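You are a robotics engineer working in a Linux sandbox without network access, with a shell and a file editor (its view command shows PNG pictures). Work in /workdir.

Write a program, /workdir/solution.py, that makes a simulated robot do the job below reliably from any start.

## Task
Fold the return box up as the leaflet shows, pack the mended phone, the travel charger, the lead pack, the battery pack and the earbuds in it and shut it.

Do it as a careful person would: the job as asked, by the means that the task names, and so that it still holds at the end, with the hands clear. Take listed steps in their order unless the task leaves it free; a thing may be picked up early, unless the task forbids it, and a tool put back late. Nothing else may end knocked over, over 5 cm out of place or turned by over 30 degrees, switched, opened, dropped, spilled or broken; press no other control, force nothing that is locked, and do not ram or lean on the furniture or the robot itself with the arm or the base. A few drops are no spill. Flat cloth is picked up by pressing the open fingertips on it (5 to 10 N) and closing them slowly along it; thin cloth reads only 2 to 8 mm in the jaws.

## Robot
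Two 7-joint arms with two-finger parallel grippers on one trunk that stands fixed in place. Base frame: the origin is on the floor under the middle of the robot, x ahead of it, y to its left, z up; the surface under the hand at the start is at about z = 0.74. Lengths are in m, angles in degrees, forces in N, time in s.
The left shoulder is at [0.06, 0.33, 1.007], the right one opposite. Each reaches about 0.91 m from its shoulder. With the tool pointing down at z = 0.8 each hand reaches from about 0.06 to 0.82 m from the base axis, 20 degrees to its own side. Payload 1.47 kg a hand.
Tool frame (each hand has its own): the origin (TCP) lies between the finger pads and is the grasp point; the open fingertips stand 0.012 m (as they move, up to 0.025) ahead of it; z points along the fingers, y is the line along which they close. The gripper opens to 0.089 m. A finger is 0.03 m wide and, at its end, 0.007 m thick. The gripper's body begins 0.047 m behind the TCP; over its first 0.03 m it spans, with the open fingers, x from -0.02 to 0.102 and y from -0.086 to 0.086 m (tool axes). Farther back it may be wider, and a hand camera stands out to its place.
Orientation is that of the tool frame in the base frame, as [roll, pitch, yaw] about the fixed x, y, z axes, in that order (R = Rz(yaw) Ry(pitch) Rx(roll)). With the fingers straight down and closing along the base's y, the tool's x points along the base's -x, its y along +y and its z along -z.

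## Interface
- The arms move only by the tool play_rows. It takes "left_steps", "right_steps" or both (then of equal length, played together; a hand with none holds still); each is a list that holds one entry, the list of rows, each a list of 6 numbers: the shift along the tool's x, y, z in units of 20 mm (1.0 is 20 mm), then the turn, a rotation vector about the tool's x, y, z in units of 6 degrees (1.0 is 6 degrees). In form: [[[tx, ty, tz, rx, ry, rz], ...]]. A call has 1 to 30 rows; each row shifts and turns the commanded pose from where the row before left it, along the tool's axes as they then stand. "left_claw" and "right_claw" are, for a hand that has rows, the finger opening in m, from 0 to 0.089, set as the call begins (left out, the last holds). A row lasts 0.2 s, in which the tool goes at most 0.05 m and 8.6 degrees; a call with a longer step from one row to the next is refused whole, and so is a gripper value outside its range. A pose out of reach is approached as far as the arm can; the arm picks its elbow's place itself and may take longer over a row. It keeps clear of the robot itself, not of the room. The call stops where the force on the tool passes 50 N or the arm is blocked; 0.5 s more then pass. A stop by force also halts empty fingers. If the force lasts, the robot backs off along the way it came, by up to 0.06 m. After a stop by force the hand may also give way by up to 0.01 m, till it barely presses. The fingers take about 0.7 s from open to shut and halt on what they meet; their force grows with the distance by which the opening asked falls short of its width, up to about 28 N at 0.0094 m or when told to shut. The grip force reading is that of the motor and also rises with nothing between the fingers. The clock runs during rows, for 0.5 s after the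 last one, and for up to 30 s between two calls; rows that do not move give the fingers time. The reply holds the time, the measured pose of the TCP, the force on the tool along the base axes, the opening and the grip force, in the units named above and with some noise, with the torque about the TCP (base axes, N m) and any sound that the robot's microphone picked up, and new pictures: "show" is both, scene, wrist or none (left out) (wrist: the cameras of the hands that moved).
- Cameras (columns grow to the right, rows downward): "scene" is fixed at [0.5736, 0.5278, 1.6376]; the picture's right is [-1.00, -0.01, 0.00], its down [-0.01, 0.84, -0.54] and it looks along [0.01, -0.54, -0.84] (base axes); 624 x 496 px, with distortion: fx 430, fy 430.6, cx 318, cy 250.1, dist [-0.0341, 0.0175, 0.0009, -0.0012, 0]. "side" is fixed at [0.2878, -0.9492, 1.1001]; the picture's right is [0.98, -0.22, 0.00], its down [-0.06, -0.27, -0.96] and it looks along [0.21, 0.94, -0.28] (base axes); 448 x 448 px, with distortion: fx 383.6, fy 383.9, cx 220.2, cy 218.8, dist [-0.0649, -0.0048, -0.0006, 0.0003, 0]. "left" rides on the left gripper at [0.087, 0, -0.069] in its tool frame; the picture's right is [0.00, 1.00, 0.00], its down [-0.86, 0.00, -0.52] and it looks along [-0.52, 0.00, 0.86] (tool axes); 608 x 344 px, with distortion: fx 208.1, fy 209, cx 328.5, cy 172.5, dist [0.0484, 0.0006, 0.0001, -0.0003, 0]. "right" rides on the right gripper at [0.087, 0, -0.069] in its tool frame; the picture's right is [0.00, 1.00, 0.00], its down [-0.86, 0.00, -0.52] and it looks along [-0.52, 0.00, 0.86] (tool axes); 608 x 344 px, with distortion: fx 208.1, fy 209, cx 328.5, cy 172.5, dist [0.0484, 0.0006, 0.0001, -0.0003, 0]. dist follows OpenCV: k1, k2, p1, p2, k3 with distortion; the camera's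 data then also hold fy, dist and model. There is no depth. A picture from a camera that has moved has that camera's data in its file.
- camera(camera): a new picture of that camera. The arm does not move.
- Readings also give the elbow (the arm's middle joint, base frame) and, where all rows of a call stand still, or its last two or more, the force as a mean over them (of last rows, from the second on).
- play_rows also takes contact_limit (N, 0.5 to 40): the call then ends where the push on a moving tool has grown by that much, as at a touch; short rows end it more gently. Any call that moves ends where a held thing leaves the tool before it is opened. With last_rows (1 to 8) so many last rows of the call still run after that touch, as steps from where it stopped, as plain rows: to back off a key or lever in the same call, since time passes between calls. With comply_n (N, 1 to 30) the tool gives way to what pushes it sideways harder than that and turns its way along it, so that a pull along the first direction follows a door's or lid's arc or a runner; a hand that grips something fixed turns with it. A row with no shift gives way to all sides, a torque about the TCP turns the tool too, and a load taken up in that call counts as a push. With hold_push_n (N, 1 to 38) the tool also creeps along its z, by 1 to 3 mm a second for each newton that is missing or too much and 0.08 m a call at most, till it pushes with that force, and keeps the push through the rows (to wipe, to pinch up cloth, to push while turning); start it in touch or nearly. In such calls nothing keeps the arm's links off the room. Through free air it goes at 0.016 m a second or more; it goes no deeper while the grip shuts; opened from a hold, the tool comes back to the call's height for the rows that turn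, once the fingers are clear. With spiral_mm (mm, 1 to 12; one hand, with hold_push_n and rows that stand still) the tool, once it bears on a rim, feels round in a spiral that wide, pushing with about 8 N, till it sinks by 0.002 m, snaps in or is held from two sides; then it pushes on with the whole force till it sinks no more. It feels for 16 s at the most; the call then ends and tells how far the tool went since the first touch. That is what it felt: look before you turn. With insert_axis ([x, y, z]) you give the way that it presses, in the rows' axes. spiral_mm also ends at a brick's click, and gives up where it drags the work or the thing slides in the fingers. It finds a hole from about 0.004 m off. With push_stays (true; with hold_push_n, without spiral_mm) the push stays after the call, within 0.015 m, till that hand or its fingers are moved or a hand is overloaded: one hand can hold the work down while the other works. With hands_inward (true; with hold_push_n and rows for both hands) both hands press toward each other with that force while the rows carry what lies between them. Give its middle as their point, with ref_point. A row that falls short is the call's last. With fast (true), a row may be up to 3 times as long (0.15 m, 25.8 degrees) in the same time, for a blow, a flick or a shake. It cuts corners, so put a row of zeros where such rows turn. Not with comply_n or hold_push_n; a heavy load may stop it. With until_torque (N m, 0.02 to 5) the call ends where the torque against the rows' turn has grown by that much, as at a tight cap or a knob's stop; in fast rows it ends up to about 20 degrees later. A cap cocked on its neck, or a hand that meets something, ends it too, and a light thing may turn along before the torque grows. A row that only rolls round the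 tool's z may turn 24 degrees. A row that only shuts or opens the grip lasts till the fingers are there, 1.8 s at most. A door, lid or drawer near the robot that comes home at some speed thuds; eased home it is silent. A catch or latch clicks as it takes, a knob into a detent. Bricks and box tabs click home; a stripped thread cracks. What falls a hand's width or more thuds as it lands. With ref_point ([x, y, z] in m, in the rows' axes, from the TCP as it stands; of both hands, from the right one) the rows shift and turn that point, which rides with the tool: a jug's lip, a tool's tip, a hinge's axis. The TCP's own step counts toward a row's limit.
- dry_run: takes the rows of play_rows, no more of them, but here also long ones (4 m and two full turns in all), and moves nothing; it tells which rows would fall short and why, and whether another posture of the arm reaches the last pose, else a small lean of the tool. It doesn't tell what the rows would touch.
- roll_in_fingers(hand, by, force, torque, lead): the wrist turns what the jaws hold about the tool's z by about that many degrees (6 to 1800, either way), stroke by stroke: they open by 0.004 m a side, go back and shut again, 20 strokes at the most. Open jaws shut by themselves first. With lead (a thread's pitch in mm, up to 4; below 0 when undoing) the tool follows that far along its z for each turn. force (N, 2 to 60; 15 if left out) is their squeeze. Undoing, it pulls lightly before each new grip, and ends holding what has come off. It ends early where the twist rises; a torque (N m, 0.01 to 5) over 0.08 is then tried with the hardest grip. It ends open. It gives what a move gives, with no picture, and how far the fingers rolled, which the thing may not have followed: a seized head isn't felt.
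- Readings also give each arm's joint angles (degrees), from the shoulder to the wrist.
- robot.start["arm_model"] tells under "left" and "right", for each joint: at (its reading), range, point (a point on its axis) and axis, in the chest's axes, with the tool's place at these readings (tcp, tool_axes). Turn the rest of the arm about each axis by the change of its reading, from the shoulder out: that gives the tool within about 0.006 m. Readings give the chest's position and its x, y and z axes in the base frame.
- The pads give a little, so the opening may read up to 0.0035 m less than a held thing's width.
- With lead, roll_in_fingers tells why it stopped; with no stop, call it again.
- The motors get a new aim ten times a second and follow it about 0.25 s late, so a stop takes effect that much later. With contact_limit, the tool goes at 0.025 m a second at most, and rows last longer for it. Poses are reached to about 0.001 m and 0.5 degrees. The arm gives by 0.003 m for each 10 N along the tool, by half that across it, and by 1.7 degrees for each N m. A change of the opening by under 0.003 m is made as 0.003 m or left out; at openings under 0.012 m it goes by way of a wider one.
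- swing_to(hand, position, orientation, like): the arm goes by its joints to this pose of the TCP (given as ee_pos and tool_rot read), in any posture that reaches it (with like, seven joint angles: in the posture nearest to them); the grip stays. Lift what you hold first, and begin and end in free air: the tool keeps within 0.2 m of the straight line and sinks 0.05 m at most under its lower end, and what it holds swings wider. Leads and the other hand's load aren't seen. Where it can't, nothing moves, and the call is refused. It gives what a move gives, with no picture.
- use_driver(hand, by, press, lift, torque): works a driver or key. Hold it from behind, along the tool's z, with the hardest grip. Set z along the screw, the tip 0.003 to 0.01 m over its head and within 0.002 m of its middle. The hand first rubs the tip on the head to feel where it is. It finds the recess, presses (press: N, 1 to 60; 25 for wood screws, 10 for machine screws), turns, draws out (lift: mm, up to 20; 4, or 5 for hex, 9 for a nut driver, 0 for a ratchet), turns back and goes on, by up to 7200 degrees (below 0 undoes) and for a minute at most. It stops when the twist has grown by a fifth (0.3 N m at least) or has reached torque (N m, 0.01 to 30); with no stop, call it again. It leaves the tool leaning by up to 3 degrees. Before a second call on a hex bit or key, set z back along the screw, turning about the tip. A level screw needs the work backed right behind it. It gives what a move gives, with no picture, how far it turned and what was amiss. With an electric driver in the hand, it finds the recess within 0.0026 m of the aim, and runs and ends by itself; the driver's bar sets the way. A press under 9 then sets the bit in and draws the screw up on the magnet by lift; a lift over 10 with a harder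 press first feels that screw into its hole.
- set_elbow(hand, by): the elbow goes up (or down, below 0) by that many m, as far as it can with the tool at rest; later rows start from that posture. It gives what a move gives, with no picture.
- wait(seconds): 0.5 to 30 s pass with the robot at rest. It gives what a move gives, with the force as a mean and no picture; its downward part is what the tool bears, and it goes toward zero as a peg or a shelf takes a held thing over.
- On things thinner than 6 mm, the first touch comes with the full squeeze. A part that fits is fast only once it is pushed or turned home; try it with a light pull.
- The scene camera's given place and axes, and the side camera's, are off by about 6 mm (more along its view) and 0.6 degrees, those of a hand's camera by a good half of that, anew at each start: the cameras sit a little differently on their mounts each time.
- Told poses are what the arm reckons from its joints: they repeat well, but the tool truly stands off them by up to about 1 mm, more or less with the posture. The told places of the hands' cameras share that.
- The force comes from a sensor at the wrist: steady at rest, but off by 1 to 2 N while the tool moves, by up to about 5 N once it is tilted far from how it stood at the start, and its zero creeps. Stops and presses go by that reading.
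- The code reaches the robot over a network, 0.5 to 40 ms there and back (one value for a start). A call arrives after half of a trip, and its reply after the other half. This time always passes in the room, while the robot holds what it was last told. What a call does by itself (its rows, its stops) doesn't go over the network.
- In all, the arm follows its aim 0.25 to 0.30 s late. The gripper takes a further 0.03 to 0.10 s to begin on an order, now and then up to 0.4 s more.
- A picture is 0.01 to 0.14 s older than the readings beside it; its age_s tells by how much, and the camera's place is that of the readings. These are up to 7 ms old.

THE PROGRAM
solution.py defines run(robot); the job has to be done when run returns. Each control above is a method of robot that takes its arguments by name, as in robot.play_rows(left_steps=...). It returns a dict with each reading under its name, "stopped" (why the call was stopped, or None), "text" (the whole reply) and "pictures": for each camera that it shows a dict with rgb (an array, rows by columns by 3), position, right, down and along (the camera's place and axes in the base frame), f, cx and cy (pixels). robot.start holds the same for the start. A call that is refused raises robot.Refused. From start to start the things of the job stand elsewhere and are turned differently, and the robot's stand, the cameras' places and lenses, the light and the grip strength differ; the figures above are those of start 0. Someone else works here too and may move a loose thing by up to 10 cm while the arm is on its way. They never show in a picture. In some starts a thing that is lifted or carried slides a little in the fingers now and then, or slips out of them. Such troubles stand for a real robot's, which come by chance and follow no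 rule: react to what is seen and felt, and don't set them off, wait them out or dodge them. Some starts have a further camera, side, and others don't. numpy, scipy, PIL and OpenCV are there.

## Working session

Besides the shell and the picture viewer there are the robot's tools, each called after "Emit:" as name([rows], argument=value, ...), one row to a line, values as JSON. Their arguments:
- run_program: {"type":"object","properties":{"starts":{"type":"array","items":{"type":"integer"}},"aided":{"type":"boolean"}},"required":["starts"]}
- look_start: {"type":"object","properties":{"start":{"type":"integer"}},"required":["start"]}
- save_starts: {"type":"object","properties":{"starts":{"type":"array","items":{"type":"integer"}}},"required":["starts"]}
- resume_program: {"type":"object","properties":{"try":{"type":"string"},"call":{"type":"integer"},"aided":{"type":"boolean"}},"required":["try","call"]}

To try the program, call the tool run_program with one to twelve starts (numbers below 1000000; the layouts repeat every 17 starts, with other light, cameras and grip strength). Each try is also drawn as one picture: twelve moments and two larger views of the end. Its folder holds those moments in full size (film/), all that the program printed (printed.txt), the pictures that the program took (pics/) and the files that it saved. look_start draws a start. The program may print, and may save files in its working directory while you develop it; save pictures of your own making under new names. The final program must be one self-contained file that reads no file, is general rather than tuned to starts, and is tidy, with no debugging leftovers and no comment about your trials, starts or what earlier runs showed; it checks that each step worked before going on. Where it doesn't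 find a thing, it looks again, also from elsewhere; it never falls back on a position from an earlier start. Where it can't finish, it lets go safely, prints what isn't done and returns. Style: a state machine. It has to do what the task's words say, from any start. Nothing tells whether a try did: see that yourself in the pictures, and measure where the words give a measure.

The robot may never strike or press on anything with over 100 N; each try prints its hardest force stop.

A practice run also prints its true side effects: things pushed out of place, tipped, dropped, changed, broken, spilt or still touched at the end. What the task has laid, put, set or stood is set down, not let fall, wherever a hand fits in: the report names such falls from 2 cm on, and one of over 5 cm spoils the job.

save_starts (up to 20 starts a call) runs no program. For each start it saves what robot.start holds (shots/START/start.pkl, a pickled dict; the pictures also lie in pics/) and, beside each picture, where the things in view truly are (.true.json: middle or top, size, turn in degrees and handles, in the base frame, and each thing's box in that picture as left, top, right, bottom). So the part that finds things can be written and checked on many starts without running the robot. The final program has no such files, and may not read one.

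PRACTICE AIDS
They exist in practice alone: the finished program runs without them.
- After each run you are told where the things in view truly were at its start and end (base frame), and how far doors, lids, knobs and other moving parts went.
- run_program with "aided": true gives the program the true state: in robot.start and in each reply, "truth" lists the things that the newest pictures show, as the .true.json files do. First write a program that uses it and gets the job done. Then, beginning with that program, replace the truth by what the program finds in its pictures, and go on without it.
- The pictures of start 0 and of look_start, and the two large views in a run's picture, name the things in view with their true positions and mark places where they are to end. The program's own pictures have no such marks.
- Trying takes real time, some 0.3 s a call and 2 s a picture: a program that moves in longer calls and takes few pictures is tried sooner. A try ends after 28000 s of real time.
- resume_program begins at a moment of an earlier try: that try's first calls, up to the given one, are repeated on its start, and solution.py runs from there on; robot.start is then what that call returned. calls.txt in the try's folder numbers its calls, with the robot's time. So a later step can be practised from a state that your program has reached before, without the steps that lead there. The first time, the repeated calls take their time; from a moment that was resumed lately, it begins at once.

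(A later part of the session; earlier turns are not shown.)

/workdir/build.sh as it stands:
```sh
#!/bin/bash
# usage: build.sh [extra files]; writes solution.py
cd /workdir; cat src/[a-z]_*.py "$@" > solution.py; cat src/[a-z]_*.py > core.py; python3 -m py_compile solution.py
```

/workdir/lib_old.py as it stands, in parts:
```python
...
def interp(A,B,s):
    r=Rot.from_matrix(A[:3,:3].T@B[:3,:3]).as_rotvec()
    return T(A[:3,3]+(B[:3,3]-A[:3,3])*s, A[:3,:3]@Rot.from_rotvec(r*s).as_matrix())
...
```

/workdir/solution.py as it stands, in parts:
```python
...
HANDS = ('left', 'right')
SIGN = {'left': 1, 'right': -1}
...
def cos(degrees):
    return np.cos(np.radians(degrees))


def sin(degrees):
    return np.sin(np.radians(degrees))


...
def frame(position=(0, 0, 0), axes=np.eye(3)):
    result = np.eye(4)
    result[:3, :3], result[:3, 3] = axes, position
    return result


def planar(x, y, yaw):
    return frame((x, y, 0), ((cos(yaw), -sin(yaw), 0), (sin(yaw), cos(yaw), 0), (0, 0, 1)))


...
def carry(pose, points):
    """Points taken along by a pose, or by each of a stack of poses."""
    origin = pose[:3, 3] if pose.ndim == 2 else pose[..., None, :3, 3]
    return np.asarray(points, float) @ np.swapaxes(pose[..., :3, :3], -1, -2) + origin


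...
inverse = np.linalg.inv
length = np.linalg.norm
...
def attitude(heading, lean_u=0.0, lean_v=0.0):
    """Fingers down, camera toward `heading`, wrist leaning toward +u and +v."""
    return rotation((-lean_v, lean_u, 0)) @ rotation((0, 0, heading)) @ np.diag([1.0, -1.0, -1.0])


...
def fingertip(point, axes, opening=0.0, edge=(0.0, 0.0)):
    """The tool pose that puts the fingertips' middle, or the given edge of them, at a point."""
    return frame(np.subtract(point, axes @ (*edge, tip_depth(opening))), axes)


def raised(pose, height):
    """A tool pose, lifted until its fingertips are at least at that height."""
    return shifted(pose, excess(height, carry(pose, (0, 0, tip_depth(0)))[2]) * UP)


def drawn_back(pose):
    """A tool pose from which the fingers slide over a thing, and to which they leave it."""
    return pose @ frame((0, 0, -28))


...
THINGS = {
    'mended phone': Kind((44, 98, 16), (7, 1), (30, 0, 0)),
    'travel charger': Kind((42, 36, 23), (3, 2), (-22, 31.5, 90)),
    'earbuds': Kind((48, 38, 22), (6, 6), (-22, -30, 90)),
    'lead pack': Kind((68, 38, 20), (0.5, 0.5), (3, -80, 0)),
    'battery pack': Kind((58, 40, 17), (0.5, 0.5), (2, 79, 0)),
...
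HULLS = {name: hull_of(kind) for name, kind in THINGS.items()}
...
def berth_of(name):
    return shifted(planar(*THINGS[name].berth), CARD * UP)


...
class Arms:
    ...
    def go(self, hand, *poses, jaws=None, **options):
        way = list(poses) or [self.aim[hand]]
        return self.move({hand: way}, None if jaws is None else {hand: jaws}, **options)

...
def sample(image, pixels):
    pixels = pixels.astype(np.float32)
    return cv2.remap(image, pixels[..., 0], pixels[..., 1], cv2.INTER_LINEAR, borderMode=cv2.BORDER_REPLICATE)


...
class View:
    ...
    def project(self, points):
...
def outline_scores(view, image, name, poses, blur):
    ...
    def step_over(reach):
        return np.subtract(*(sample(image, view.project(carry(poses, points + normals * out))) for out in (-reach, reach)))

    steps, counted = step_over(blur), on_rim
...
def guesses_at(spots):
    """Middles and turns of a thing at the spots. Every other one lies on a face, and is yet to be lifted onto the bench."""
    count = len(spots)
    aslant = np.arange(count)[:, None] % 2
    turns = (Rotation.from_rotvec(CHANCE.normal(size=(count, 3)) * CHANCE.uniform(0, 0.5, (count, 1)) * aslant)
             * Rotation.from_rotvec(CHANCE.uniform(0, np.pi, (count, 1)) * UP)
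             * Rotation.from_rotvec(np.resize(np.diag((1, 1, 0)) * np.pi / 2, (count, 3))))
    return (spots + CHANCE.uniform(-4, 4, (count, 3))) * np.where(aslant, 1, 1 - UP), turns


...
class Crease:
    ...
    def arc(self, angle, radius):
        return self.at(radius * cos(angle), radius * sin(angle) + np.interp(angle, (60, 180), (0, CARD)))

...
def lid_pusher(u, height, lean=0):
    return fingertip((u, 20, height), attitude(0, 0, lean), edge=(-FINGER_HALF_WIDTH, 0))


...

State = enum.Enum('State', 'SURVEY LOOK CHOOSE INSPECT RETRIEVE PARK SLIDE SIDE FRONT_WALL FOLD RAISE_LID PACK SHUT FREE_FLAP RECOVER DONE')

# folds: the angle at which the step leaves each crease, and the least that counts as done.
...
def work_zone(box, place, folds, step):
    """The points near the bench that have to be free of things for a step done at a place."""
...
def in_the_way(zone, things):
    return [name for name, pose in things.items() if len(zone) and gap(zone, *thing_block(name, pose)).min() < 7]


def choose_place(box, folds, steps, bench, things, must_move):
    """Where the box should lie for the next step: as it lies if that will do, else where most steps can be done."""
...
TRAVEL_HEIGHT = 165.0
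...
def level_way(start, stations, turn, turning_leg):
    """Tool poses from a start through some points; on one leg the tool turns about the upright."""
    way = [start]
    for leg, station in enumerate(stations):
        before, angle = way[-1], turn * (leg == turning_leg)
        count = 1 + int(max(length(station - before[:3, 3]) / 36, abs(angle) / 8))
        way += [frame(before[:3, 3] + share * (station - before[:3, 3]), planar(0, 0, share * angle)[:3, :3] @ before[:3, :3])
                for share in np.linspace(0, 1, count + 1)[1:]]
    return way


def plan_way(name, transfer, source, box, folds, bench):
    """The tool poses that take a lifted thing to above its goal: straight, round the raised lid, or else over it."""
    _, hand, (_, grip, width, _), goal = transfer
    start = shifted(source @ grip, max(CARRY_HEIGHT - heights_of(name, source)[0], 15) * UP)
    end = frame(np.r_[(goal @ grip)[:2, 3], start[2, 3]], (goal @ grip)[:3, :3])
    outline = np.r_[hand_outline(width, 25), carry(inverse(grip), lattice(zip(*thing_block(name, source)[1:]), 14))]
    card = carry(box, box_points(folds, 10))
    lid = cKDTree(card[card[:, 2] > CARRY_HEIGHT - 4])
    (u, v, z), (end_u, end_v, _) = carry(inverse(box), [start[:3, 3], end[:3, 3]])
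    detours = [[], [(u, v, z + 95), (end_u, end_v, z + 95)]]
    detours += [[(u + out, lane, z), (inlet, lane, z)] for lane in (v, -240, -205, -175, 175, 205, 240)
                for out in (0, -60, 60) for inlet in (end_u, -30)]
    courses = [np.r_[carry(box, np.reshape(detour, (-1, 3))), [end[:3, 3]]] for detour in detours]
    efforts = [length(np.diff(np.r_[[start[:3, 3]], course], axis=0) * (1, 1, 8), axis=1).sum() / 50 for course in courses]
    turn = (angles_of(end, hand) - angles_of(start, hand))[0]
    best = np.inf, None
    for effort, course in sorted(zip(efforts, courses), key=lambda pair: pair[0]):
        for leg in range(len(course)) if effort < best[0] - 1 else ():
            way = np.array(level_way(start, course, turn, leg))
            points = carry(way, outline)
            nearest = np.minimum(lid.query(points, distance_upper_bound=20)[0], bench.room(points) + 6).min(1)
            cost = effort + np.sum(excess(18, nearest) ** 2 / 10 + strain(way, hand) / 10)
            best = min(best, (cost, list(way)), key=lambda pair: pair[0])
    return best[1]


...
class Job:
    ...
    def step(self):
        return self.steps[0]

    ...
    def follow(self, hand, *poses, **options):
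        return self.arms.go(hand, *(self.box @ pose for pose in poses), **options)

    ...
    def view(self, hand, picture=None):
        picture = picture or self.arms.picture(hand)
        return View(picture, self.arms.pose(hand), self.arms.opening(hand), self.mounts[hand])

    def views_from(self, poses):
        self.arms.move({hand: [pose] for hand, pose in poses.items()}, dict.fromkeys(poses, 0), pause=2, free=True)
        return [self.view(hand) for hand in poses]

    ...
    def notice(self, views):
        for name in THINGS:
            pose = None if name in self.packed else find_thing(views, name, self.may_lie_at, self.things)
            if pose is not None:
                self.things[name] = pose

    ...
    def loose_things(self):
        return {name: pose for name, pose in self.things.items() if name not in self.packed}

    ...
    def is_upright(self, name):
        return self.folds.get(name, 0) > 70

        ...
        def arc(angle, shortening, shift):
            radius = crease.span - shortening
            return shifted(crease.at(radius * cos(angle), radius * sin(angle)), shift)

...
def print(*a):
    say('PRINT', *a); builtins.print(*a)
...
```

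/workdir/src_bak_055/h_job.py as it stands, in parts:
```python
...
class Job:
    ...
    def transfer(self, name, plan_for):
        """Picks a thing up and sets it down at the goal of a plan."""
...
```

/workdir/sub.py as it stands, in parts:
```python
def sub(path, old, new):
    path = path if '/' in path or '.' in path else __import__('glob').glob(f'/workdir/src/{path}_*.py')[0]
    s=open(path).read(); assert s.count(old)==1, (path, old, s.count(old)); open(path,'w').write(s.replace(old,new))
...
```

```bash
cd /workdir && sed -n 1,320p src/h_job.py
```

```text
# ---------------------------------------------------------------- the job

class Job:
    """A state machine. After every action LOOK checks the result and chooses the next action."""

    TRIES_ALLOWED = {State.FRONT_WALL: 6, State.PACK: 20, State.SHUT: 7}
    TROUBLES_ALLOWED = 16
    CREASE_DWELL = 10

    def __init__(self, robot):
        self.robot, self.arms = robot, Arms(robot)
        self.mounts = {hand: np.zeros(6) for hand in HANDS}
        self.box = self.bench = self.place = self.zone = None
        self.folds, self.things, self.packed = {}, {}, set()
        self.views, self.doubts, self.stray = [], {}, None
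        self.steps, self.tries, self.unchecked = list(STEPS), Counter(), False

    @property
    def step(self):
        return self.steps[0]

    def run(self):
        actions = {State.SURVEY: self.survey, State.LOOK: self.look, State.CHOOSE: self.choose,
                   State.INSPECT: self.inspect, State.RETRIEVE: self.retrieve, State.PARK: self.park, State.SLIDE: self.slide,
                   State.SIDE: self.fold_side, State.FRONT_WALL: self.fold_front_wall, State.FOLD: self.fold_panel,
                   State.RAISE_LID: self.raise_lid, State.PACK: self.pack, State.SHUT: self.shut,
                   State.FREE_FLAP: self.free_flap, State.RECOVER: self.recover}
        state = State.SURVEY
        while state is not State.DONE:
            try:
                state = actions[state]()
            except (Trouble, self.robot.Refused) as trouble:
                print(f'{state.name} ({self.step.name}): {trouble}')
                self.tries['troubles'] += 1
                state = State.RECOVER if self.tries['troubles'] <= self.TROUBLES_ALLOWED else State.DONE
        self.finish()

    def recover(self):
        """Lets go and lifts the hands, one after the other."""
        for hand in sorted(HANDS, key=lambda hand: abs(self.arms.force(hand)[2])):
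            self.arms.aim[hand] = self.arms.pose(hand)
            opening = self.arms.opening(hand)
            if opening > 1:
                self.arms.go(hand, jaws=opening + 8, pause=3)
            self.arms.go(hand, self.arms.above(hand, 170), step=25, free=True)
        return State.LOOK if self.bench else State.SURVEY

    def finish(self):
        try:
            if self.steps:
                print('Not done:', ', '.join(step.name for step in self.steps))
                self.recover()
            self.arms.move({hand: [REST[hand]] for hand in HANDS}, free=True)
        except (Trouble, self.robot.Refused) as trouble:
            print(f'The hands did not reach their rest: {trouble}')

    # ------------------------------------------------------------ moving about the box

    def follow(self, hand, *poses, **options):
        return self.arms.go(hand, *(self.box @ pose for pose in poses), **options)

    def together(self, ways, jaws=None, **options):
        return self.arms.move({hand: [self.box @ pose for pose in way] for hand, way in ways.items()}, jaws, **options)

    def felt(self, hand):
        return self.arms.force(hand) @ self.box[:3, :3]

    def lift(self, height):
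        self.arms.move({hand: [self.arms.above(hand, height)] for hand in HANDS}, free=True)

    # ------------------------------------------------------------ looking

    def view(self, hand, picture=None):
        picture = picture or self.arms.picture(hand)
        return View(picture, self.arms.pose(hand), self.arms.opening(hand), self.mounts[hand])

    def views_from(self, poses):
        self.arms.move({hand: [pose] for hand, pose in poses.items()}, dict.fromkeys(poses, 0), pause=2, free=True)
        return [self.view(hand) for hand in poses]

    def may_lie_at(self, spot):
        """Whether a spot is on the open bench."""
        return self.bench.is_free(spot) and not within(PANELS['floor'].outline, carry(inverse(self.box), [spot]))[0]

    def notice(self, views):
        for name in THINGS:
            pose = None if name in self.packed else find_thing(views, name, self.may_lie_at, self.things)
            if pose is not None:
                self.things[name] = pose

    def search(self, names):
        """Looks from further places for as long as one of the named things is missing."""
        for x, y, lean in ((380, 150, 0), (420, 380, -15), (520, 200, -36), (480, 380, -36)):
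            if not set(names) <= set(self.things):
                self.notice(self.views_from({hand: fingertip((x, y * SIGN[hand], 230), attitude(0, lean)) for hand in HANDS}))

    def track(self, ignoring=()):
        """Follows the box through the small shifts that working on it brings about."""
        box = refit_box([self.view(hand) for hand in HANDS], self.box, self.folds,
                        [name for name in PANELS if name not in ignoring])
        if box is None:
            raise Trouble('the box is not where it was')
        self.box = box

    def wide_views(self):
        return self.views_from(REST) + self.views_from(FAR_LOOKOUT)

    def survey(self):
        """Finds the blank, the things and the bench's room, and how the hand cameras sit on their mounts."""
        start = self.robot.start['pictures']
        views = [self.view(hand, None if self.tries['troubles'] else start.get(hand)) for hand in HANDS]
        for hand in sorted(HANDS, key=lambda hand: SIGN[hand] * self.arms.aim[hand][1, 3]):
            self.arms.swing(hand, REST[hand])
        views += self.wide_views()
        self.box = find_box(views, {})
        if self.box is None:
            raise Trouble('the blank is not in sight')
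        for poses in (LOOKOUT, *CLOSE_UPS):
            views += self.views_from({hand: self.box @ poses[hand] for hand in HANDS})
        self.box = fit_box(views, self.box, {}, (9, 4, 2), mounts=list(self.mounts.values()))
        if agreement(views, self.box, {}) < 0.6:
            raise Trouble('the blank does not show clearly')
        self.bench = Bench(views)
        self.notice(views[2:8])
        self.search(THINGS)
        self.bench.map_furnishings(self.box, self.things)
        return State.LOOK

    def overview(self):
        self.lift(TRAVEL_HEIGHT)
        views = self.views_from({hand: self.box @ LOOKOUT[hand] for hand in HANDS})
        for hand in HANDS:
            if self.arms.is_cramped(hand):
                self.arms.swing(hand, self.box @ LOOKOUT[hand])
        return [self.bench.cropped(view) for view in views]

    def locate(self, views):
        """Measures the box's pose, and the creases that were last worked on. Tells whether it could."""
        expected = {name: angles[0] for name, angles in self.step.folds.items()} if self.unchecked else {}
        result = measure_box(views, self.box, self.folds, expected)
        if result is None:
            return False
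        box, self.folds = result
        if self.unchecked and self.step_is_done():
            self.folds.update(self.step.settles)
        if 0 < self.folds.get('back wall', 0) < 60:
            box = fit_box(views, box, self.folds, (5, 3, 2), TRAY_PANELS)
        else:
            box = fit_box(views, box, self.folds, (3, 2))
        self.box, self.unchecked = box, False
        return True

    def step_is_done(self):
        if self.step.state is State.PACK:
            return self.packed == set(THINGS)
        if self.step.state is State.FRONT_WALL and not self.arms.clicks and self.tries['pressing the tabs'] < 2:
            return False
        return all(self.is_folded(name) for name in self.step.folds)

    def is_folded(self, name):
        return self.folds.get(name, 0) >= self.step.folds[name][1]

    def is_in_berth(self, name, pose):
        size = np.array(THINGS[name].size)
        return (abs(carry(inverse(self.box @ berth_of(name)) @ pose, HULLS[name])) < size * (0.5, 0.5, 1) + (6, 6, 12)).all()

    def loose_things(self):
        return {name: pose for name, pose in self.things.items() if name not in self.packed}

    def look(self):
        views = self.views = self.overview()
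        if not self.locate(views) and not self.locate(views + [self.bench.cropped(view) for view in self.wide_views()]):
            self.tries['troubles'] += 4
            raise Trouble('the box is not in sight')
        self.things.update({name: self.box @ berth_of(name) for name in self.packed})
        self.notice(views)
        return State.CHOOSE

    def views_around(self, spot):
        hand = 'left' if spot[1] > 0 else 'right'
        self.arms.go(OTHER[hand], ASIDE[OTHER[hand]])
        views = []
        for x, y, lean in ROUND_VIEWS + CHANCE.uniform(-1, 1, (4, 3)) * (15, 20, 0):
            pose = fingertip((max(spot[0] + x, 270), spot[1] + y, TRAVEL_HEIGHT), attitude(0, lean), 89)
            self.arms.go(hand, pose, jaws=89, pause=2, free=True)
            views.append(self.view(hand))
        return views

    def inspect(self):
        """Finds out how a thing lies that was packed, has slipped, or was not where it should be."""
        name, spot = self.doubts.popitem()
        spots = lattice(((-120, 120), (-120, 120), (8, 64)), 7) + spot * (1, 1, 0)
        spots, others = spots[self.bench.is_free(spots)], self.others(name)
        pose = find_stray(self.views, name, spots, others)
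        if pose is None or not self.is_in_berth(name, pose):
            pose = find_stray(self.views + self.views_around(spot), name, spots, others)
        if pose is None:
            return State.CHOOSE
        if self.is_in_berth(name, pose):
            self.packed.add(name)
            self.things[name] = self.box @ berth_of(name)
            return State.CHOOSE
        self.packed.discard(name)
        nearest = gap(carry(self.box, box_points(self.folds, 10)), *thing_block(name, pose)).min()
        if nearest > 20 and heights_of(name, pose)[1] < THINGS[name].size[2] + 9:
            self.things[name] = planar(*place_of(pose))
            return State.CHOOSE
        self.things[name], self.stray = pose, name
        return State.RETRIEVE

    def choose(self):
        if self.doubts:
            return State.INSPECT
        while self.steps and self.step_is_done():
            self.steps.pop(0)
        if not self.steps or self.tries[self.step.name] >= self.TRIES_ALLOWED.get(self.step.state, 4):
            return State.DONE
        loose = self.loose_things()
        may_slide = self.is_upright('left side') and not self.folds.get('back wall') and self.tries['slide', self.step.name] < 3
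        must_move = self.tries[self.step.name] == 3 and self.tries['slid after', self.step.name] < 3
        self.place = choose_place(self.box, self.folds, self.steps, self.bench, loose, must_move) if may_slide else self.box
        self.zone = work_zone(self.box, self.place, self.folds, self.step)
        if in_the_way(self.zone, loose) and self.tries['park', self.step.name] < 6:
            return State.PARK
        if self.place is not self.box:
            return State.SLIDE
        self.tries[self.step.name] += 1
        self.unchecked = True
        return self.step.state

    def is_upright(self, name):
        return self.folds.get(name, 0) > 70

    # ------------------------------------------------------------ folding

    def hold(self, fold):
        """Holds the blank down with one hand and brings the other over the panel's edge."""
        holder, beside = OTHER[fold.hand], fold.crease.beside
        self.together({holder: [raised(fold.hold, height) for height in (90, 25, 11, 2.5)],
                       fold.hand: [beside(90), beside(30)]}, dict.fromkeys(HANDS, 0))
        self.arms.press(holder, fold.force, self.box[:3, :3] @ fold.drift)

    def bench_level(self, hand, crease, zero):
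        """The aim's height at which the fingertip beside a panel just touches the bench, or would if that reached so far."""
        lag = (self.arms.pose(hand) - self.arms.aim[hand])[2, 3]
        for level in np.array((-0.4, -1.3, -2.2)) - lag:
            self.follow(hand, crease.beside(level), pause=2)
            push = (self.felt(hand) - zero)[2]
            if push > 0.8:
                return level + excess(push, 1.2) / 3.3
        return 0.3 - lag

    def engage(self, hand, crease, preload, level=None):
        """Pushes a fingertip straight against a flat panel's cut edge, so that friction will take the edge along.

        Returns the shift of the hand's aim that gives this push, and the force as it reads without any.
        """
        if self.follow(hand, crease.at(crease.span + (6 if level is None else 11), 3), contact_limit=6):
            raise Trouble('something lies beside the panel')
        self.follow(hand, pause=2)
        zero = self.felt(hand)
        if level is None:
            level = self.bench_level(hand, crease, zero)
            shift = level * UP - crease.outward * preload / 1.7
        else:
            shift = level * UP
        self.follow(hand, crease.at(crease.span + 3, level), shifted(crease.at(crease.span, 0), shift), step=4, pause=2)
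        for _ in range(3):
            force = self.felt(hand) - zero
            error = (force - crease.outward * preload) * (1, 1, 0)
            if length(error) < 2 and force[2] < 3:
                break
            shift += error / 2.2 + UP * excess(force[2], 1.5) / 4
            self.follow(hand, shifted(crease.at(crease.span, 0), shift), pause=2)
        return shift, zero

    def bend(self, name):
        """Breaks a panel's crease by its edge, gets under the edge and bends the panel over."""
        hand, crease, *_, preload, peak = FOLDS[name]
        span, grip = crease.span, crease.span - 9
        self.track()
        for attempt in range(3):
            if attempt or self.folds.get(name, 0) < 12:
                shift, zero = self.engage(hand, crease, preload + 2 * attempt)
                self.follow(hand, *(shifted(crease.arc(angle, span), shift * (1 + angle / 250))
                                    for angle in (3, 8, 15, 23, 32)), pause=1)
            self.follow(hand, crease.beside(16), crease.beside(5), crease.beside(2), pause=2)
            zero = self.felt(hand)
            self.follow(hand, *(crease.under(angle) for angle in (15, 22, 30, 38, 48, 58, 70, 82)), pause=2)
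            if length(self.felt(hand) - zero) > 1.2:
                break
            self.follow(hand, crease.at(10, span + 12), crease.beside(span + 12), crease.beside(30))
        else:
            raise Trouble(f'the {name} does not come up')
        self.follow(hand, *(crease.arc(angle, grip) for angle in (*np.arange(95, peak - 8, 13), peak - 7, peak)), pause=1)
        if peak > 120:
            self.arms.wait(self.CREASE_DWELL)
        self.follow(hand, *(crease.arc(angle, grip) for angle in np.arange(peak - 18, 100, -18)),
                    crease.arc(85, span - 4), crease.arc(72, span + 3), raised(crease.arc(72, span + 20), 75), pause=1)

    def fold_panel(self):
        self.hold(FOLDS[self.step.name])
        self.bend(self.step.name)
        return State.LOOK

    def fold_side(self):
        """Stands a side up and bends both its ears inward."""
        name, hand = self.step.name, FOLDS[self.step.name].hand
        self.hold(FOLDS[name])
        if not self.is_folded(name):
            self.bend(name)
        for ear in EARS:
            if not self.is_folded(f'{hand} {ear} ear'):
                start = behind_ear(hand, ear, -50)
                self.arms.go(hand, self.arms.above(hand, 75))
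                self.follow(hand, raised(start, 75), raised(start, 22), start,
                            *(behind_ear(hand, ear, angle) for angle in np.linspace(-35, EAR_PEAKS[ear], 12)))
                self.arms.wait(4)
```

```bash
cd /workdir && sed -n 321,620p src/h_job.py
```

```text
                self.follow(hand, *(behind_ear(hand, ear, angle) for angle in (125, 108, 90, 72)),
                            raised(behind_ear(hand, ear, 72), 75))
        return State.LOOK

    def fold_front_wall(self):
        """Stands the front wall up, rolls its inner half over the ears and clicks the tabs into the floor."""
        self.hold(FOLDS['front wall'])
        if self.folds.get('front wall', 0) < 25:
            self.raise_front_wall()
            self.bend_inner_wall()
        elif self.tries['pressing the tabs'] or self.tries['front wall'] % 2:
            self.straddle_front_wall()
        else:
            self.follow('left', astride(-125, 62), astride(-50, 62), step=10)
            self.bend_inner_wall()
        self.roll_inner_wall()
        self.click_tabs()
        return State.LOOK

    def raise_front_wall(self):
        """Kinks the wall by its edge so that the edge stays up, then pushes it upright."""
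        hand, crease, *_, preload, _ = FOLDS['front wall']

        def arc(angle, shortening, shift):
            radius = crease.span - shortening
            return shifted(crease.at(radius * cos(angle), radius * sin(angle)), shift)

        self.track(ignoring=FRONT_PANELS[1:] if self.tries['front wall'] > 1 else ())
        shift, zero = self.engage(hand, crease, preload)
        self.follow(hand, *(arc(angle, np.interp(angle, (0, 5, 12, 20, 26, 30), (0, 1, 4, 8, 12, 19)), shift)
                            for angle in (2, 5, 8, 12, 16, 20, 23, 26, 28, 30)), pause=4)
        self.follow(hand, arc(20, 0, 0), crease.at(crease.span + 11, 28), pause=2)
        self.track(ignoring=FRONT_PANELS)
        shift, zero = self.engage(hand, crease, 6, level=1.5)
        self.follow(hand, *(arc(angle, np.interp(angle, (0, 12, 22, 29, 38, 50), (0, 6, 12, 19, 23.5, 26.5)),
                                shift * np.interp(angle, (12, 29), (1, 0)))
                            for angle in (3, 7, 12, 17, 22, 26, 29, 29, 33, 38, 44, 50, 60, 70, 80, 90, 100, 108)), pause=2)
        if length(self.felt(hand) - zero) < 0.8:
            raise Trouble('the front wall does not come up')
        self.track(ignoring=FRONT_PANELS)

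    def bend_inner_wall(self):
        """Begins the roll with shut jaws, as an open fingertip would curl."""
        self.follow('left', astride(-40, 62), astride(-35, 52), astride(-31, 43), step=5)
        self.arms.wait(3)
        self.follow('left', astride(-31, 50), astride(-31, 58), pause=1)
        self.follow('left', astride(-31, 58, 55), jaws=55, pause=2)

    def straddle_front_wall(self):
        """Pushes a curled wall that has sprung back upright again, with the other finger over the inner wall."""
        wide = astride(-16, 70, 88, 22)
        self.arms.go('left', self.arms.above('left', 100), jaws=88)
        self.follow('left', shifted(wide, 50 * UP), wide, astride(2, 70, 88, 22), step=20)

    def roll_inner_wall(self):
        """Closes the jaws on both walls. They close low down and rise as they do, which helps the tabs over the floor."""
        def pinch(*stages):
            for u, height, opening, lean in stages:
                self.follow('left', astride(u, height, opening, lean), jaws=opening, pause=2)
                if self.felt('left')[2] > 30:
                    raise Trouble('the inner wall does not go down')

        pinch((-25, 60, 46, 20), (-22, 48, 45, 15), (-22, 36, 42, 8), (-24, 25, 40, 3), (-25, 15, 40, 0))
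        for _ in range(3):
            pinch((-28, 8, 37, 0), (-34, 6, 30, 0), (-42, 6.5, 22, 0), (-48, 8, 16, 0), (-52, 10, 12, 0))
            self.follow('left', astride(-58.5, 12), jaws=0, pause=4)
            if 5 < self.arms.opening('left') < 12.5:
                return
        raise Trouble('the inner wall does not close up')

    def click_tabs(self):
        """Presses the wall's top while the jaws ease off, so that the tabs slide over their slots and drop in."""
        self.arms.go('right', self.arms.above('right', 70), free=True)
        self.follow('right', raised(WALL_PRESS, 70), WALL_PRESS)
        self.arms.press('right', 35)
        self.tries['pressing the tabs'] += 1
        for opening in (11, 14, 0, 11, 14):
            if not self.arms.clicks:
                self.follow('left', jaws=opening, pause=3)
        self.follow('left', jaws=36, pause=3)
        self.arms.go('left', self.arms.above('left', 100), free=True)
        self.arms.go('right', self.arms.above('right', 100), free=True)

    def raise_lid(self):
        """Takes the lid by a wing and swings it up far enough for the back wall to stay raised."""
        start = self.folds.get('back wall', 0)
        hold = WALL_PRESS if self.packed else FLOOR_HOLD
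        self.together({'right': [raised(hold, height) for height in (90, 25, 11, 5)],
                       'left': [raised(lifted_wing(start, 90), 170), lifted_wing(start, 50)]}, {'right': 0, 'left': 30})
        self.arms.press('right', 15)
        self.follow('left', lifted_wing(start, 20), lifted_wing(start), pause=1)
        if not 0.3 < self.arms.squeeze('left') < 6:
            raise Trouble('the wing is not between the fingers')
        self.follow('left', *(lifted_wing(angle) for angle in np.linspace(start, 84, 11)))
        self.arms.wait(2)
        self.follow('left', *(lifted_wing(angle) for angle in (72, 60, 50, 42)))
        self.follow('left', jaws=30, pause=3)
        self.follow('left', lifted_wing(42, 50), fingertip((100, 130, 170), attitude(0)))
        return State.LOOK

    def slide(self):
        """Takes the box by its left side and slides it to where the next step can be done."""
        self.tries['slide', self.step.name] += 1
        self.tries['slid after', self.step.name] = self.tries[self.step.name]
        self.follow('left', shifted(SIDE_GRIP, 60 * UP), jaws=30)
        self.arms.go('right', REST['right'])
        self.follow('left', SIDE_GRIP, pause=1)
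        if not 0.3 < self.arms.squeeze('left') < 6:
            raise Trouble('the side is not between the fingers')
        way = [planar(*values) for values in np.linspace(place_of(self.box), place_of(self.place), 6)]
        self.arms.go('left', *(shifted(box @ SIDE_GRIP, UP) for box in way), step=12, pause=1)
        self.box = self.place
        self.follow('left', jaws=30, pause=3)
        return State.LOOK

    # ------------------------------------------------------------ carrying things

    def others(self, name):
        return {other: pose for other, pose in self.things.items() if other != name}

    def blocks_beside(self, name):
        return [thing_block(*entry) for entry in self.others(name).items()]

    def plan(self, name, source, goals, grips=None):
        blocks = self.blocks_beside(name) + box_blocks(self.box, self.folds)
        return plan_transfer(grips or flat_grips(name), source, goals, self.bench, blocks)

    def free_spots(self, name):
        card = box_points(self.folds)
        zone = np.r_[self.zone, carry(self.box, card), carry(self.place, card)]
        return parking_goals(name, self.things[name], self.box, zone, self.bench, self.blocks_beside(name))

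    def parking_plan(self, name):
        return self.plan(name, self.things[name], self.free_spots(name))

    def packing_plan(self, name):
        """Straight into the box, or first to a spot where the thing can be taken with a better grip."""
        berths = [(0, self.box @ berth_of(name) @ planar(0, 0, turn)) for turn in (0, 180)]
        direct = self.plan(name, self.things[name], berths)
        if direct.cost < 20 or self.tries['carry', name] > 2:
            return direct
        first = self.parking_plan(name)
        return first if first.cost + self.plan(name, first.goal, berths).cost + 5 < direct.cost else direct

    def park(self):
        self.tries['park', self.step.name] += 1
        name = in_the_way(self.zone, self.loose_things())[0]
        return self.convey(name, self.approach(name, self.parking_plan))

    def pack(self):
        name = next(name for name in THINGS if name not in self.packed)
        self.search([name])
        if name not in self.things:
            self.doubts[name] = self.box[:3, 3]
            raise Trouble(f'the {name} is not in sight')
        return self.convey(name, self.approach(name, self.packing_plan))

    def retrieve(self):
        """Takes a thing that has fallen in, on or against the box, and lays it flat on the bench."""
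        name, source = self.stray, self.things[self.stray]
        self.tries['troubles'] += 1
        goals = [(cost, goal @ laid_over(name, source)) for cost, goal in self.free_spots(name)]
        transfer = self.plan(name, source, goals, list(stray_grips(name, source, 8 * self.tries['missed', name])))
        self.hover(transfer, source, max(HOVER_HEIGHT, heights_of(name, source)[1] + 10))
        return self.convey(name, transfer)

    def hover(self, transfer, source, height):
        hand, tool = transfer.hand, drawn_back(source @ transfer.grip.pose)
        self.lift(TRAVEL_HEIGHT)
        self.arms.go(OTHER[hand], ASIDE[OTHER[hand]])
        self.arms.go(hand, raised(tool, TRAVEL_HEIGHT), raised(tool, height), jaws=transfer.grip.opening, pause=2, free=True)

    def approach(self, name, plan_for):
        """Brings the open jaws over a thing, following it if it turns out to lie elsewhere. Returns the plan."""
        self.doubts[name] = self.things[name][:3, 3]
        for _ in range(4):
            transfer, known = plan_for(name), self.things[name]
            hand = transfer.hand
            self.hover(transfer, known, HOVER_HEIGHT)
            seen = find_thing([self.view(hand)], name, self.may_lie_at, self.things)
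            if seen is None:
                self.arms.go(hand, self.arms.above(hand, 120), pause=2, free=True)
                seen = find_thing([self.view(hand)], name, self.may_lie_at, self.things)
            if seen is None:
                del self.things[name]
                raise Trouble(f'the {name} is not where it was')
            self.things[name] = min((seen @ planar(0, 0, turn) for turn in (0, 180)), key=lambda pose: length(pose - known))
            away, turned = mismatch(known, seen)
            if away < 8 and turned < 10:
                self.arms.go(hand, *(raised(drawn_back(self.things[name] @ transfer.grip.pose), height) for height in (45, 0)))
                return transfer
        raise Trouble(f'the {name} does not lie still')

    def convey(self, name, transfer):
        """Picks a thing up from under the open jaws and sets it down at the goal of a plan."""
        _, hand, grip, goal = transfer
        self.tries['carry', name] += 1
        source = self.things.pop(name)
        self.doubts[name] = source[:3, 3]
        if self.arms.go(hand, drawn_back(source @ grip.pose), source @ grip.pose, contact_limit=6):
            self.arms.go(hand, self.arms.aim[hand] @ frame((0, 0, -2)))
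        is_down = length((self.arms.aim[hand] - source @ grip.pose)[:3, 3]) < 22
        if not is_down or abs(self.arms.squeeze(hand) - grip.width) > min(8, grip.width / 4):
            self.tries['missed', name] += 1
            raise Trouble(f'the {name} is not between the fingers')
        tool = self.arms.aim[hand]
        held = inverse(source) @ tool
        way = plan_way(name, transfer._replace(grip=grip._replace(pose=held)), source, self.box, self.folds, self.bench)
        try:
            self.bring(hand, way, goal @ held, tool)
        finally:
            self.doubts[name] = self.arms.pose(hand)[:3, 3]
        self.things[name] = goal
        if self.is_in_berth(name, goal):
            self.packed.add(name)
        elif tilt_of(source) < 1:
            del self.doubts[name]
        return State.LOOK

    def bring(self, hand, way, end, start):
        """Carries a load along a way and sets it down at the end; where that fails, back at the start."""
        width = self.arms.opening(hand)
        try:
            self.arms.go(hand, *way, pause=2, free=True, holding=True)
            self.set_down(hand, end, width)
        except Slipped:
            raise
        except Trouble:
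            reached = np.argmin([length((pose - self.arms.aim[hand])[:2, 3]) for pose in way])
            self.arms.go(hand, *way[reached::-1], free=True, holding=True)
            self.set_down(hand, start, width)
            self.doubts.update({name: self.things[name][:3, 3] for name in self.packed})
            raise

    def set_down(self, hand, tool, width):
        """Lowers a load until it rests, and lets go if that is where it should."""
        self.arms.go(hand, shifted(tool, 50 * UP), shifted(tool, 26 * UP), holding=True)
        for limit in (3, 7):
            self.arms.go(hand, shifted(tool, -1.5 * UP), contact_limit=limit, holding=True)
            if (self.arms.pose(hand) - tool)[2, 3] < 12:
                break
        else:
            raise Trouble('something is in the way of the load')
        if abs(self.arms.opening(hand) - width) > 6:
            raise Slipped('the load left the fingers')
        self.arms.go(hand, jaws=width + 5, pause=3)
        away = drawn_back(self.arms.aim[hand])
        self.arms.go(hand, away, raised(away, 80), pause=1, free=True)

    # ------------------------------------------------------------ shutting

    def shut(self):
        """One hand pushes the lid over; the other keeps the box from sliding, then tucks the flap in."""
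        if self.folds.get('lid', 0) > 60 and self.tries[self.step.name] % 2 == 0:
            return State.FREE_FLAP
        self.together({'left': [lid_pusher(205, 175)], 'right': [tucker(-75, 120, -22)]},
                      {'left': 0, 'right': TUCK_OPENING})
        self.together({'left': [lid_pusher(205, 100), lid_pusher(195, 70)],
                       'right': [tucker(-75, 40, -22), tucker(-63.5, 40, -22)]})
        self.follow('left', *(lid_pusher(59.5 + 159 * cos(angle), 159 * sin(angle) - 25) for angle in range(40, 91, 10)))
        self.follow('left', *(on_lid(angle, radius) for angle, radius in
                              ((10, 80), (20, 75), (30, 68), (40, 60), (50, 55), (56, 50), (60, 50))), pause=1)
        self.check_push('left', 15)
        hinge_u, _, hinge_height = LID_HINGE + rotation((0, -60, 0)) @ (0, 0, LID_DEPTH)
        self.follow('right', tucker(-90, 45, -22), tucker(-85, 78))
        self.follow('right', *(tucker(hinge_u - FLAP_DEPTH * sin(angle) - CARD / 2,
                                      max(54, hinge_height + FLAP_DEPTH * cos(angle) - 12))
                               for angle in (113, 122, 131, 140, 149, 158, 168)), pause=1)
        self.check_push('right', 20)
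        for angle, u in ((66, -45), (72, -45), (78, -47)):
            self.together({'left': [on_lid(angle, 50)], 'right': [tucker(u, 54)]}, pause=1)
            self.check_push('left', 25)
        self.follow('right', tucker(-65, 56), tucker(-65, 85))
        if self.follow('left', on_lid(84, 50), contact_limit=7):
            raise Trouble('the flap has caught on the front wall')
        self.follow('right', tucker(-38, 85), tucker(-38, 65), tucker(-38, 56))
        self.arms.press('right', 12)
        self.follow('left', lid_pusher(0, 100, 25))
        self.arms.wait(8)
        return State.LOOK

    def free_flap(self):
        """Pushes a caught flap off the front wall while the other hand backs the box, so that the lid springs up."""
        self.together({'left': [lid_pusher(85, 130, 25), lid_pusher(85, 20, 25), lid_pusher(64, 20, 25)],
                       'right': [tucker(-75, 130), tucker(-75, 54)]}, {'left': 0, 'right': TUCK_OPENING})
        self.follow('right', tucker(-41, 54), tucker(-43, 66), tucker(-75, 80), step=8)
        self.follow('left', lid_pusher(150, 20), lid_pusher(205, 60), step=20)
        return State.LOOK

    def check_push(self, hand, limit):
        if length(self.arms.force(hand)) > limit:
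            raise Trouble('the lid jams')


def run(robot):
    Job(robot).run()
```

```bash
cd /workdir && cp -r src src_bak_071 && cat sub.py && cat > /tmp/tidy.py <<'EOF'
from sub import *
sub('d', """        return np.subtract(*(sample(image, view.project(carry(poses, points + normals * out))) for out in (-reach, reach)))
""", """        inside, outside = (view.project(carry(poses, points + normals * out)) for out in (-reach, reach))
        return sample(image, inside) - sample(image, outside)
""")
sub('d', '''    """Middles and turns of a thing at the spots. Every other one lies on a face, and is yet to be lifted onto the bench."""
''', '''    """Middles and turns of a thing at the spots. Every other one lies on a face, sunk halfway into the bench."""
''')
sub('f', """State = enum.Enum('State', 'SURVEY LOOK CHOOSE INSPECT RETRIEVE PARK SLIDE SIDE FRONT_WALL FOLD RAISE_LID PACK SHUT FREE_FLAP RECOVER DONE')
""", """State = enum.Enum('State', 'SURVEY LOOK CHOOSE INSPECT RETRIEVE PARK SLIDE '
                           'SIDE FRONT_WALL FOLD RAISE_LID PACK SHUT FREE_FLAP RECOVER DONE')
""")
sub('g', """        way += [frame(before[:3, 3] + share * (station - before[:3, 3]), planar(0, 0, share * angle)[:3, :3] @ before[:3, :3])
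                for share in np.linspace(0, 1, count + 1)[1:]]
""", """        position, axes = before[:3, 3], before[:3, :3]
        way += [frame(position + share * (station - position), planar(0, 0, share * angle)[:3, :3] @ axes)
                for share in np.linspace(0, 1, count + 1)[1:]]
""")
sub('g', """    efforts = [length(np.diff(np.r_[[start[:3, 3]], course], axis=0) * (1, 1, 8), axis=1).sum() / 50 for course in courses]
""", """    efforts = [length(np.diff(np.r_[[start[:3, 3]], course], axis=0) * (1, 1, 8), axis=1).sum() / 50
               for course in courses]
""")
sub('h', """        actions = {State.SURVEY: self.survey, State.LOOK: self.look, State.CHOOSE: self.choose,
                   State.INSPECT: self.inspect, State.RETRIEVE: self.retrieve, State.PARK: self.park, State.SLIDE: self.slide,
                   State.SIDE: self.fold_side, State.FRONT_WALL: self.fold_front_wall, State.FOLD: self.fold_panel,
                   State.RAISE_LID: self.raise_lid, State.PACK: self.pack, State.SHUT: self.shut,
                   State.FREE_FLAP: self.free_flap, State.RECOVER: self.recover}
""", """        actions = {
            State.SURVEY: self.survey,
            State.LOOK: self.look,
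            State.CHOOSE: self.choose,
            State.INSPECT: self.inspect,
            State.RETRIEVE: self.retrieve,
            State.PARK: self.park,
            State.SLIDE: self.slide,
            State.SIDE: self.fold_side,
            State.FRONT_WALL: self.fold_front_wall,
            State.FOLD: self.fold_panel,
            State.RAISE_LID: self.raise_lid,
            State.PACK: self.pack,
            State.SHUT: self.shut,
            State.FREE_FLAP: self.free_flap,
            State.RECOVER: self.recover,
        }
""")
sub('h', """                self.notice(self.views_from({hand: fingertip((x, y * SIGN[hand], 230), attitude(0, lean)) for hand in HANDS}))
""", """                poses = {hand: fingertip((x, y * SIGN[hand], 230), attitude(0, lean)) for hand in HANDS}
                self.notice(self.views_from(poses))
""")
sub('h', """        size = np.array(THINGS[name].size)
        return (abs(carry(inverse(self.box @ berth_of(name)) @ pose, HULLS[name])) < size * (0.5, 0.5, 1) + (6, 6, 12)).all()
""", """        hull = carry(inverse(self.box @ berth_of(name)) @ pose, HULLS[name])
        return (abs(hull) < np.multiply(THINGS[name].size, (0.5, 0.5, 1)) + (6, 6, 12)).all()
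""")
sub('h', """        loose = self.loose_things()
        may_slide = self.is_upright('left side') and not self.folds.get('back wall') and self.tries['slide', self.step.name] < 3
        must_move = self.tries[self.step.name] == 3 and self.tries['slid after', self.step.name] < 3
        self.place = choose_place(self.box, self.folds, self.steps, self.bench, loose, must_move) if may_slide else self.box
        self.zone = work_zone(self.box, self.place, self.folds, self.step)
        if in_the_way(self.zone, loose) and self.tries['park', self.step.name] < 6:
            return State.PARK
        if self.place is not self.box:
            return State.SLIDE
        self.tries[self.step.name] += 1
""", """        name, loose = self.step.name, self.loose_things()
        self.place = self.box
        if self.is_upright('left side') and not self.folds.get('back wall') and self.tries['slide', name] < 3:
            must_move = self.tries[name] == 3 and self.tries['slid after', name] < 3
            self.place = choose_place(self.box, self.folds, self.steps, self.bench, loose, must_move)
        self.zone = work_zone(self.box, self.place, self.folds, self.step)
        if in_the_way(self.zone, loose) and self.tries['park', name] < 6:
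            return State.PARK
        if self.place is not self.box:
            return State.SLIDE
        self.tries[name] += 1
""")
sub('h', '''        """The aim's height at which the fingertip beside a panel just touches the bench, or would if that reached so far."""
''', '''        """The aim's height at which the fingertip beside a panel just touches the bench's plane."""
''')
sub('h', """        self.follow(hand, *(crease.arc(angle, grip) for angle in (*np.arange(95, peak - 8, 13), peak - 7, peak)), pause=1)
""", """        angles = (*np.arange(95, peak - 8, 13), peak - 7, peak)
        self.follow(hand, *(crease.arc(angle, grip) for angle in angles), pause=1)
""")
sub('h', """        self.follow(hand, *(arc(angle, np.interp(angle, (0, 12, 22, 29, 38, 50), (0, 6, 12, 19, 23.5, 26.5)),
                                shift * np.interp(angle, (12, 29), (1, 0)))
                            for angle in (3, 7, 12, 17, 22, 26, 29, 29, 33, 38, 44, 50, 60, 70, 80, 90, 100, 108)), pause=2)
""", """        angles = 3, 7, 12, 17, 22, 26, 29, 29, 33, 38, 44, 50, 60, 70, 80, 90, 100, 108
        self.follow(hand, *(arc(angle, np.interp(angle, (0, 12, 22, 29, 38, 50), (0, 6, 12, 19, 23.5, 26.5)),
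                                shift * np.interp(angle, (12, 29), (1, 0))) for angle in angles), pause=2)
""")
sub('h', '''        """Closes the jaws on both walls. They close low down and rise as they do, which helps the tabs over the floor."""
''', '''        """Closes the jaws on both walls, low down and rising as they do, which helps the tabs over the floor."""
''')
sub('h', """        self.arms.go(hand, raised(tool, TRAVEL_HEIGHT), raised(tool, height), jaws=transfer.grip.opening, pause=2, free=True)
""", """        self.arms.go(hand, raised(tool, TRAVEL_HEIGHT), raised(tool, height),
                     jaws=transfer.grip.opening, pause=2, free=True)
""")
sub('h', """            self.things[name] = min((seen @ planar(0, 0, turn) for turn in (0, 180)), key=lambda pose: length(pose - known))
""", """            self.things[name] = min(seen, seen @ planar(0, 0, 180), key=lambda pose: length(pose - known))
""")
sub('h', """                self.arms.go(hand, *(raised(drawn_back(self.things[name] @ transfer.grip.pose), height) for height in (45, 0)))
""", """                tool = drawn_back(self.things[name] @ transfer.grip.pose)
                self.arms.go(hand, raised(tool, 45), raised(tool, 0))
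""")
sub('h', """        self.follow('left', *(lid_pusher(59.5 + 159 * cos(angle), 159 * sin(angle) - 25) for angle in range(40, 91, 10)))
""", """        self.follow('left', *(lid_pusher(59.5 + 159 * cos(angle), 159 * sin(angle) - 25)
                              for angle in range(40, 91, 10)))
""")
EOF
cp /tmp/tidy.py tidy1.py && python3 tidy1.py; rm tidy1.py; ./build.sh; awk 'length>120 {print FILENAME": "FNR": "length}' src/*.py; python3 - <<'EOF'
import ast,re,collections
s=open('/workdir/solution.py').read()
t=ast.parse(s)
names=[]
for n in ast.walk(t):
    if isinstance(n,(ast.FunctionDef,ast.ClassDef)): names.append(n.name)
    if isinstance(n,ast.Name) and isinstance(n.ctx,ast.Store): names.append(n.id)
    if isinstance(n,ast.Attribute) and isinstance(n.ctx,ast.Store): names.append(n.attr)
    if isinstance(n,ast.arg): names.append(n.arg)
for n in sorted(set(names)):
    if len(re.findall(r'\b'+re.escape(n)+r'\b',s))<2: print('unused',n)
# unused locals
for f in ast.walk(t):
    if isinstance(f,ast.FunctionDef):
        st={n.id for n in ast.walk(f) if isinstance(n,ast.Name) and isinstance(n.ctx,ast.Store)}|{a.arg for a in f.args.args}
        ld={n.id for n in ast.walk(f) if isinstance(n,ast.Name) and isinstance(n.ctx,ast.Load)}
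        u=st-ld-{'_','self'}
        if u: print(f.name,u)
EOF
python3 -m pyflakes solution.py 2>&1 | head; grep -n "open(\|truth\|import " solution.py
```

```text
def sub(path, old, new):
    path = path if '/' in path or '.' in path else __import__('glob').glob(f'/workdir/src/{path}_*.py')[0]
    s=open(path).read(); assert s.count(old)==1, (path, old, s.count(old)); open(path,'w').write(s.replace(old,new))
def between(path, a, b, new):
    path = __import__('glob').glob(f'/workdir/src/{path}_*.py')[0]
    s=open(path).read(); assert s.count(a)==1, (a, s.count(a)); i=s.index(a); j=s.index(b, i+1); open(path,'w').write(s[:i]+new+s[j:])
python3.13: No module named pyflakes
7:import enum
8:import itertools
9:from collections import Counter, namedtuple
11:import cv2
12:import numpy as np
13:from scipy.optimize import least_squares
14:from scipy.spatial import cKDTree
15:from scipy.spatial.transform import Rotation
```

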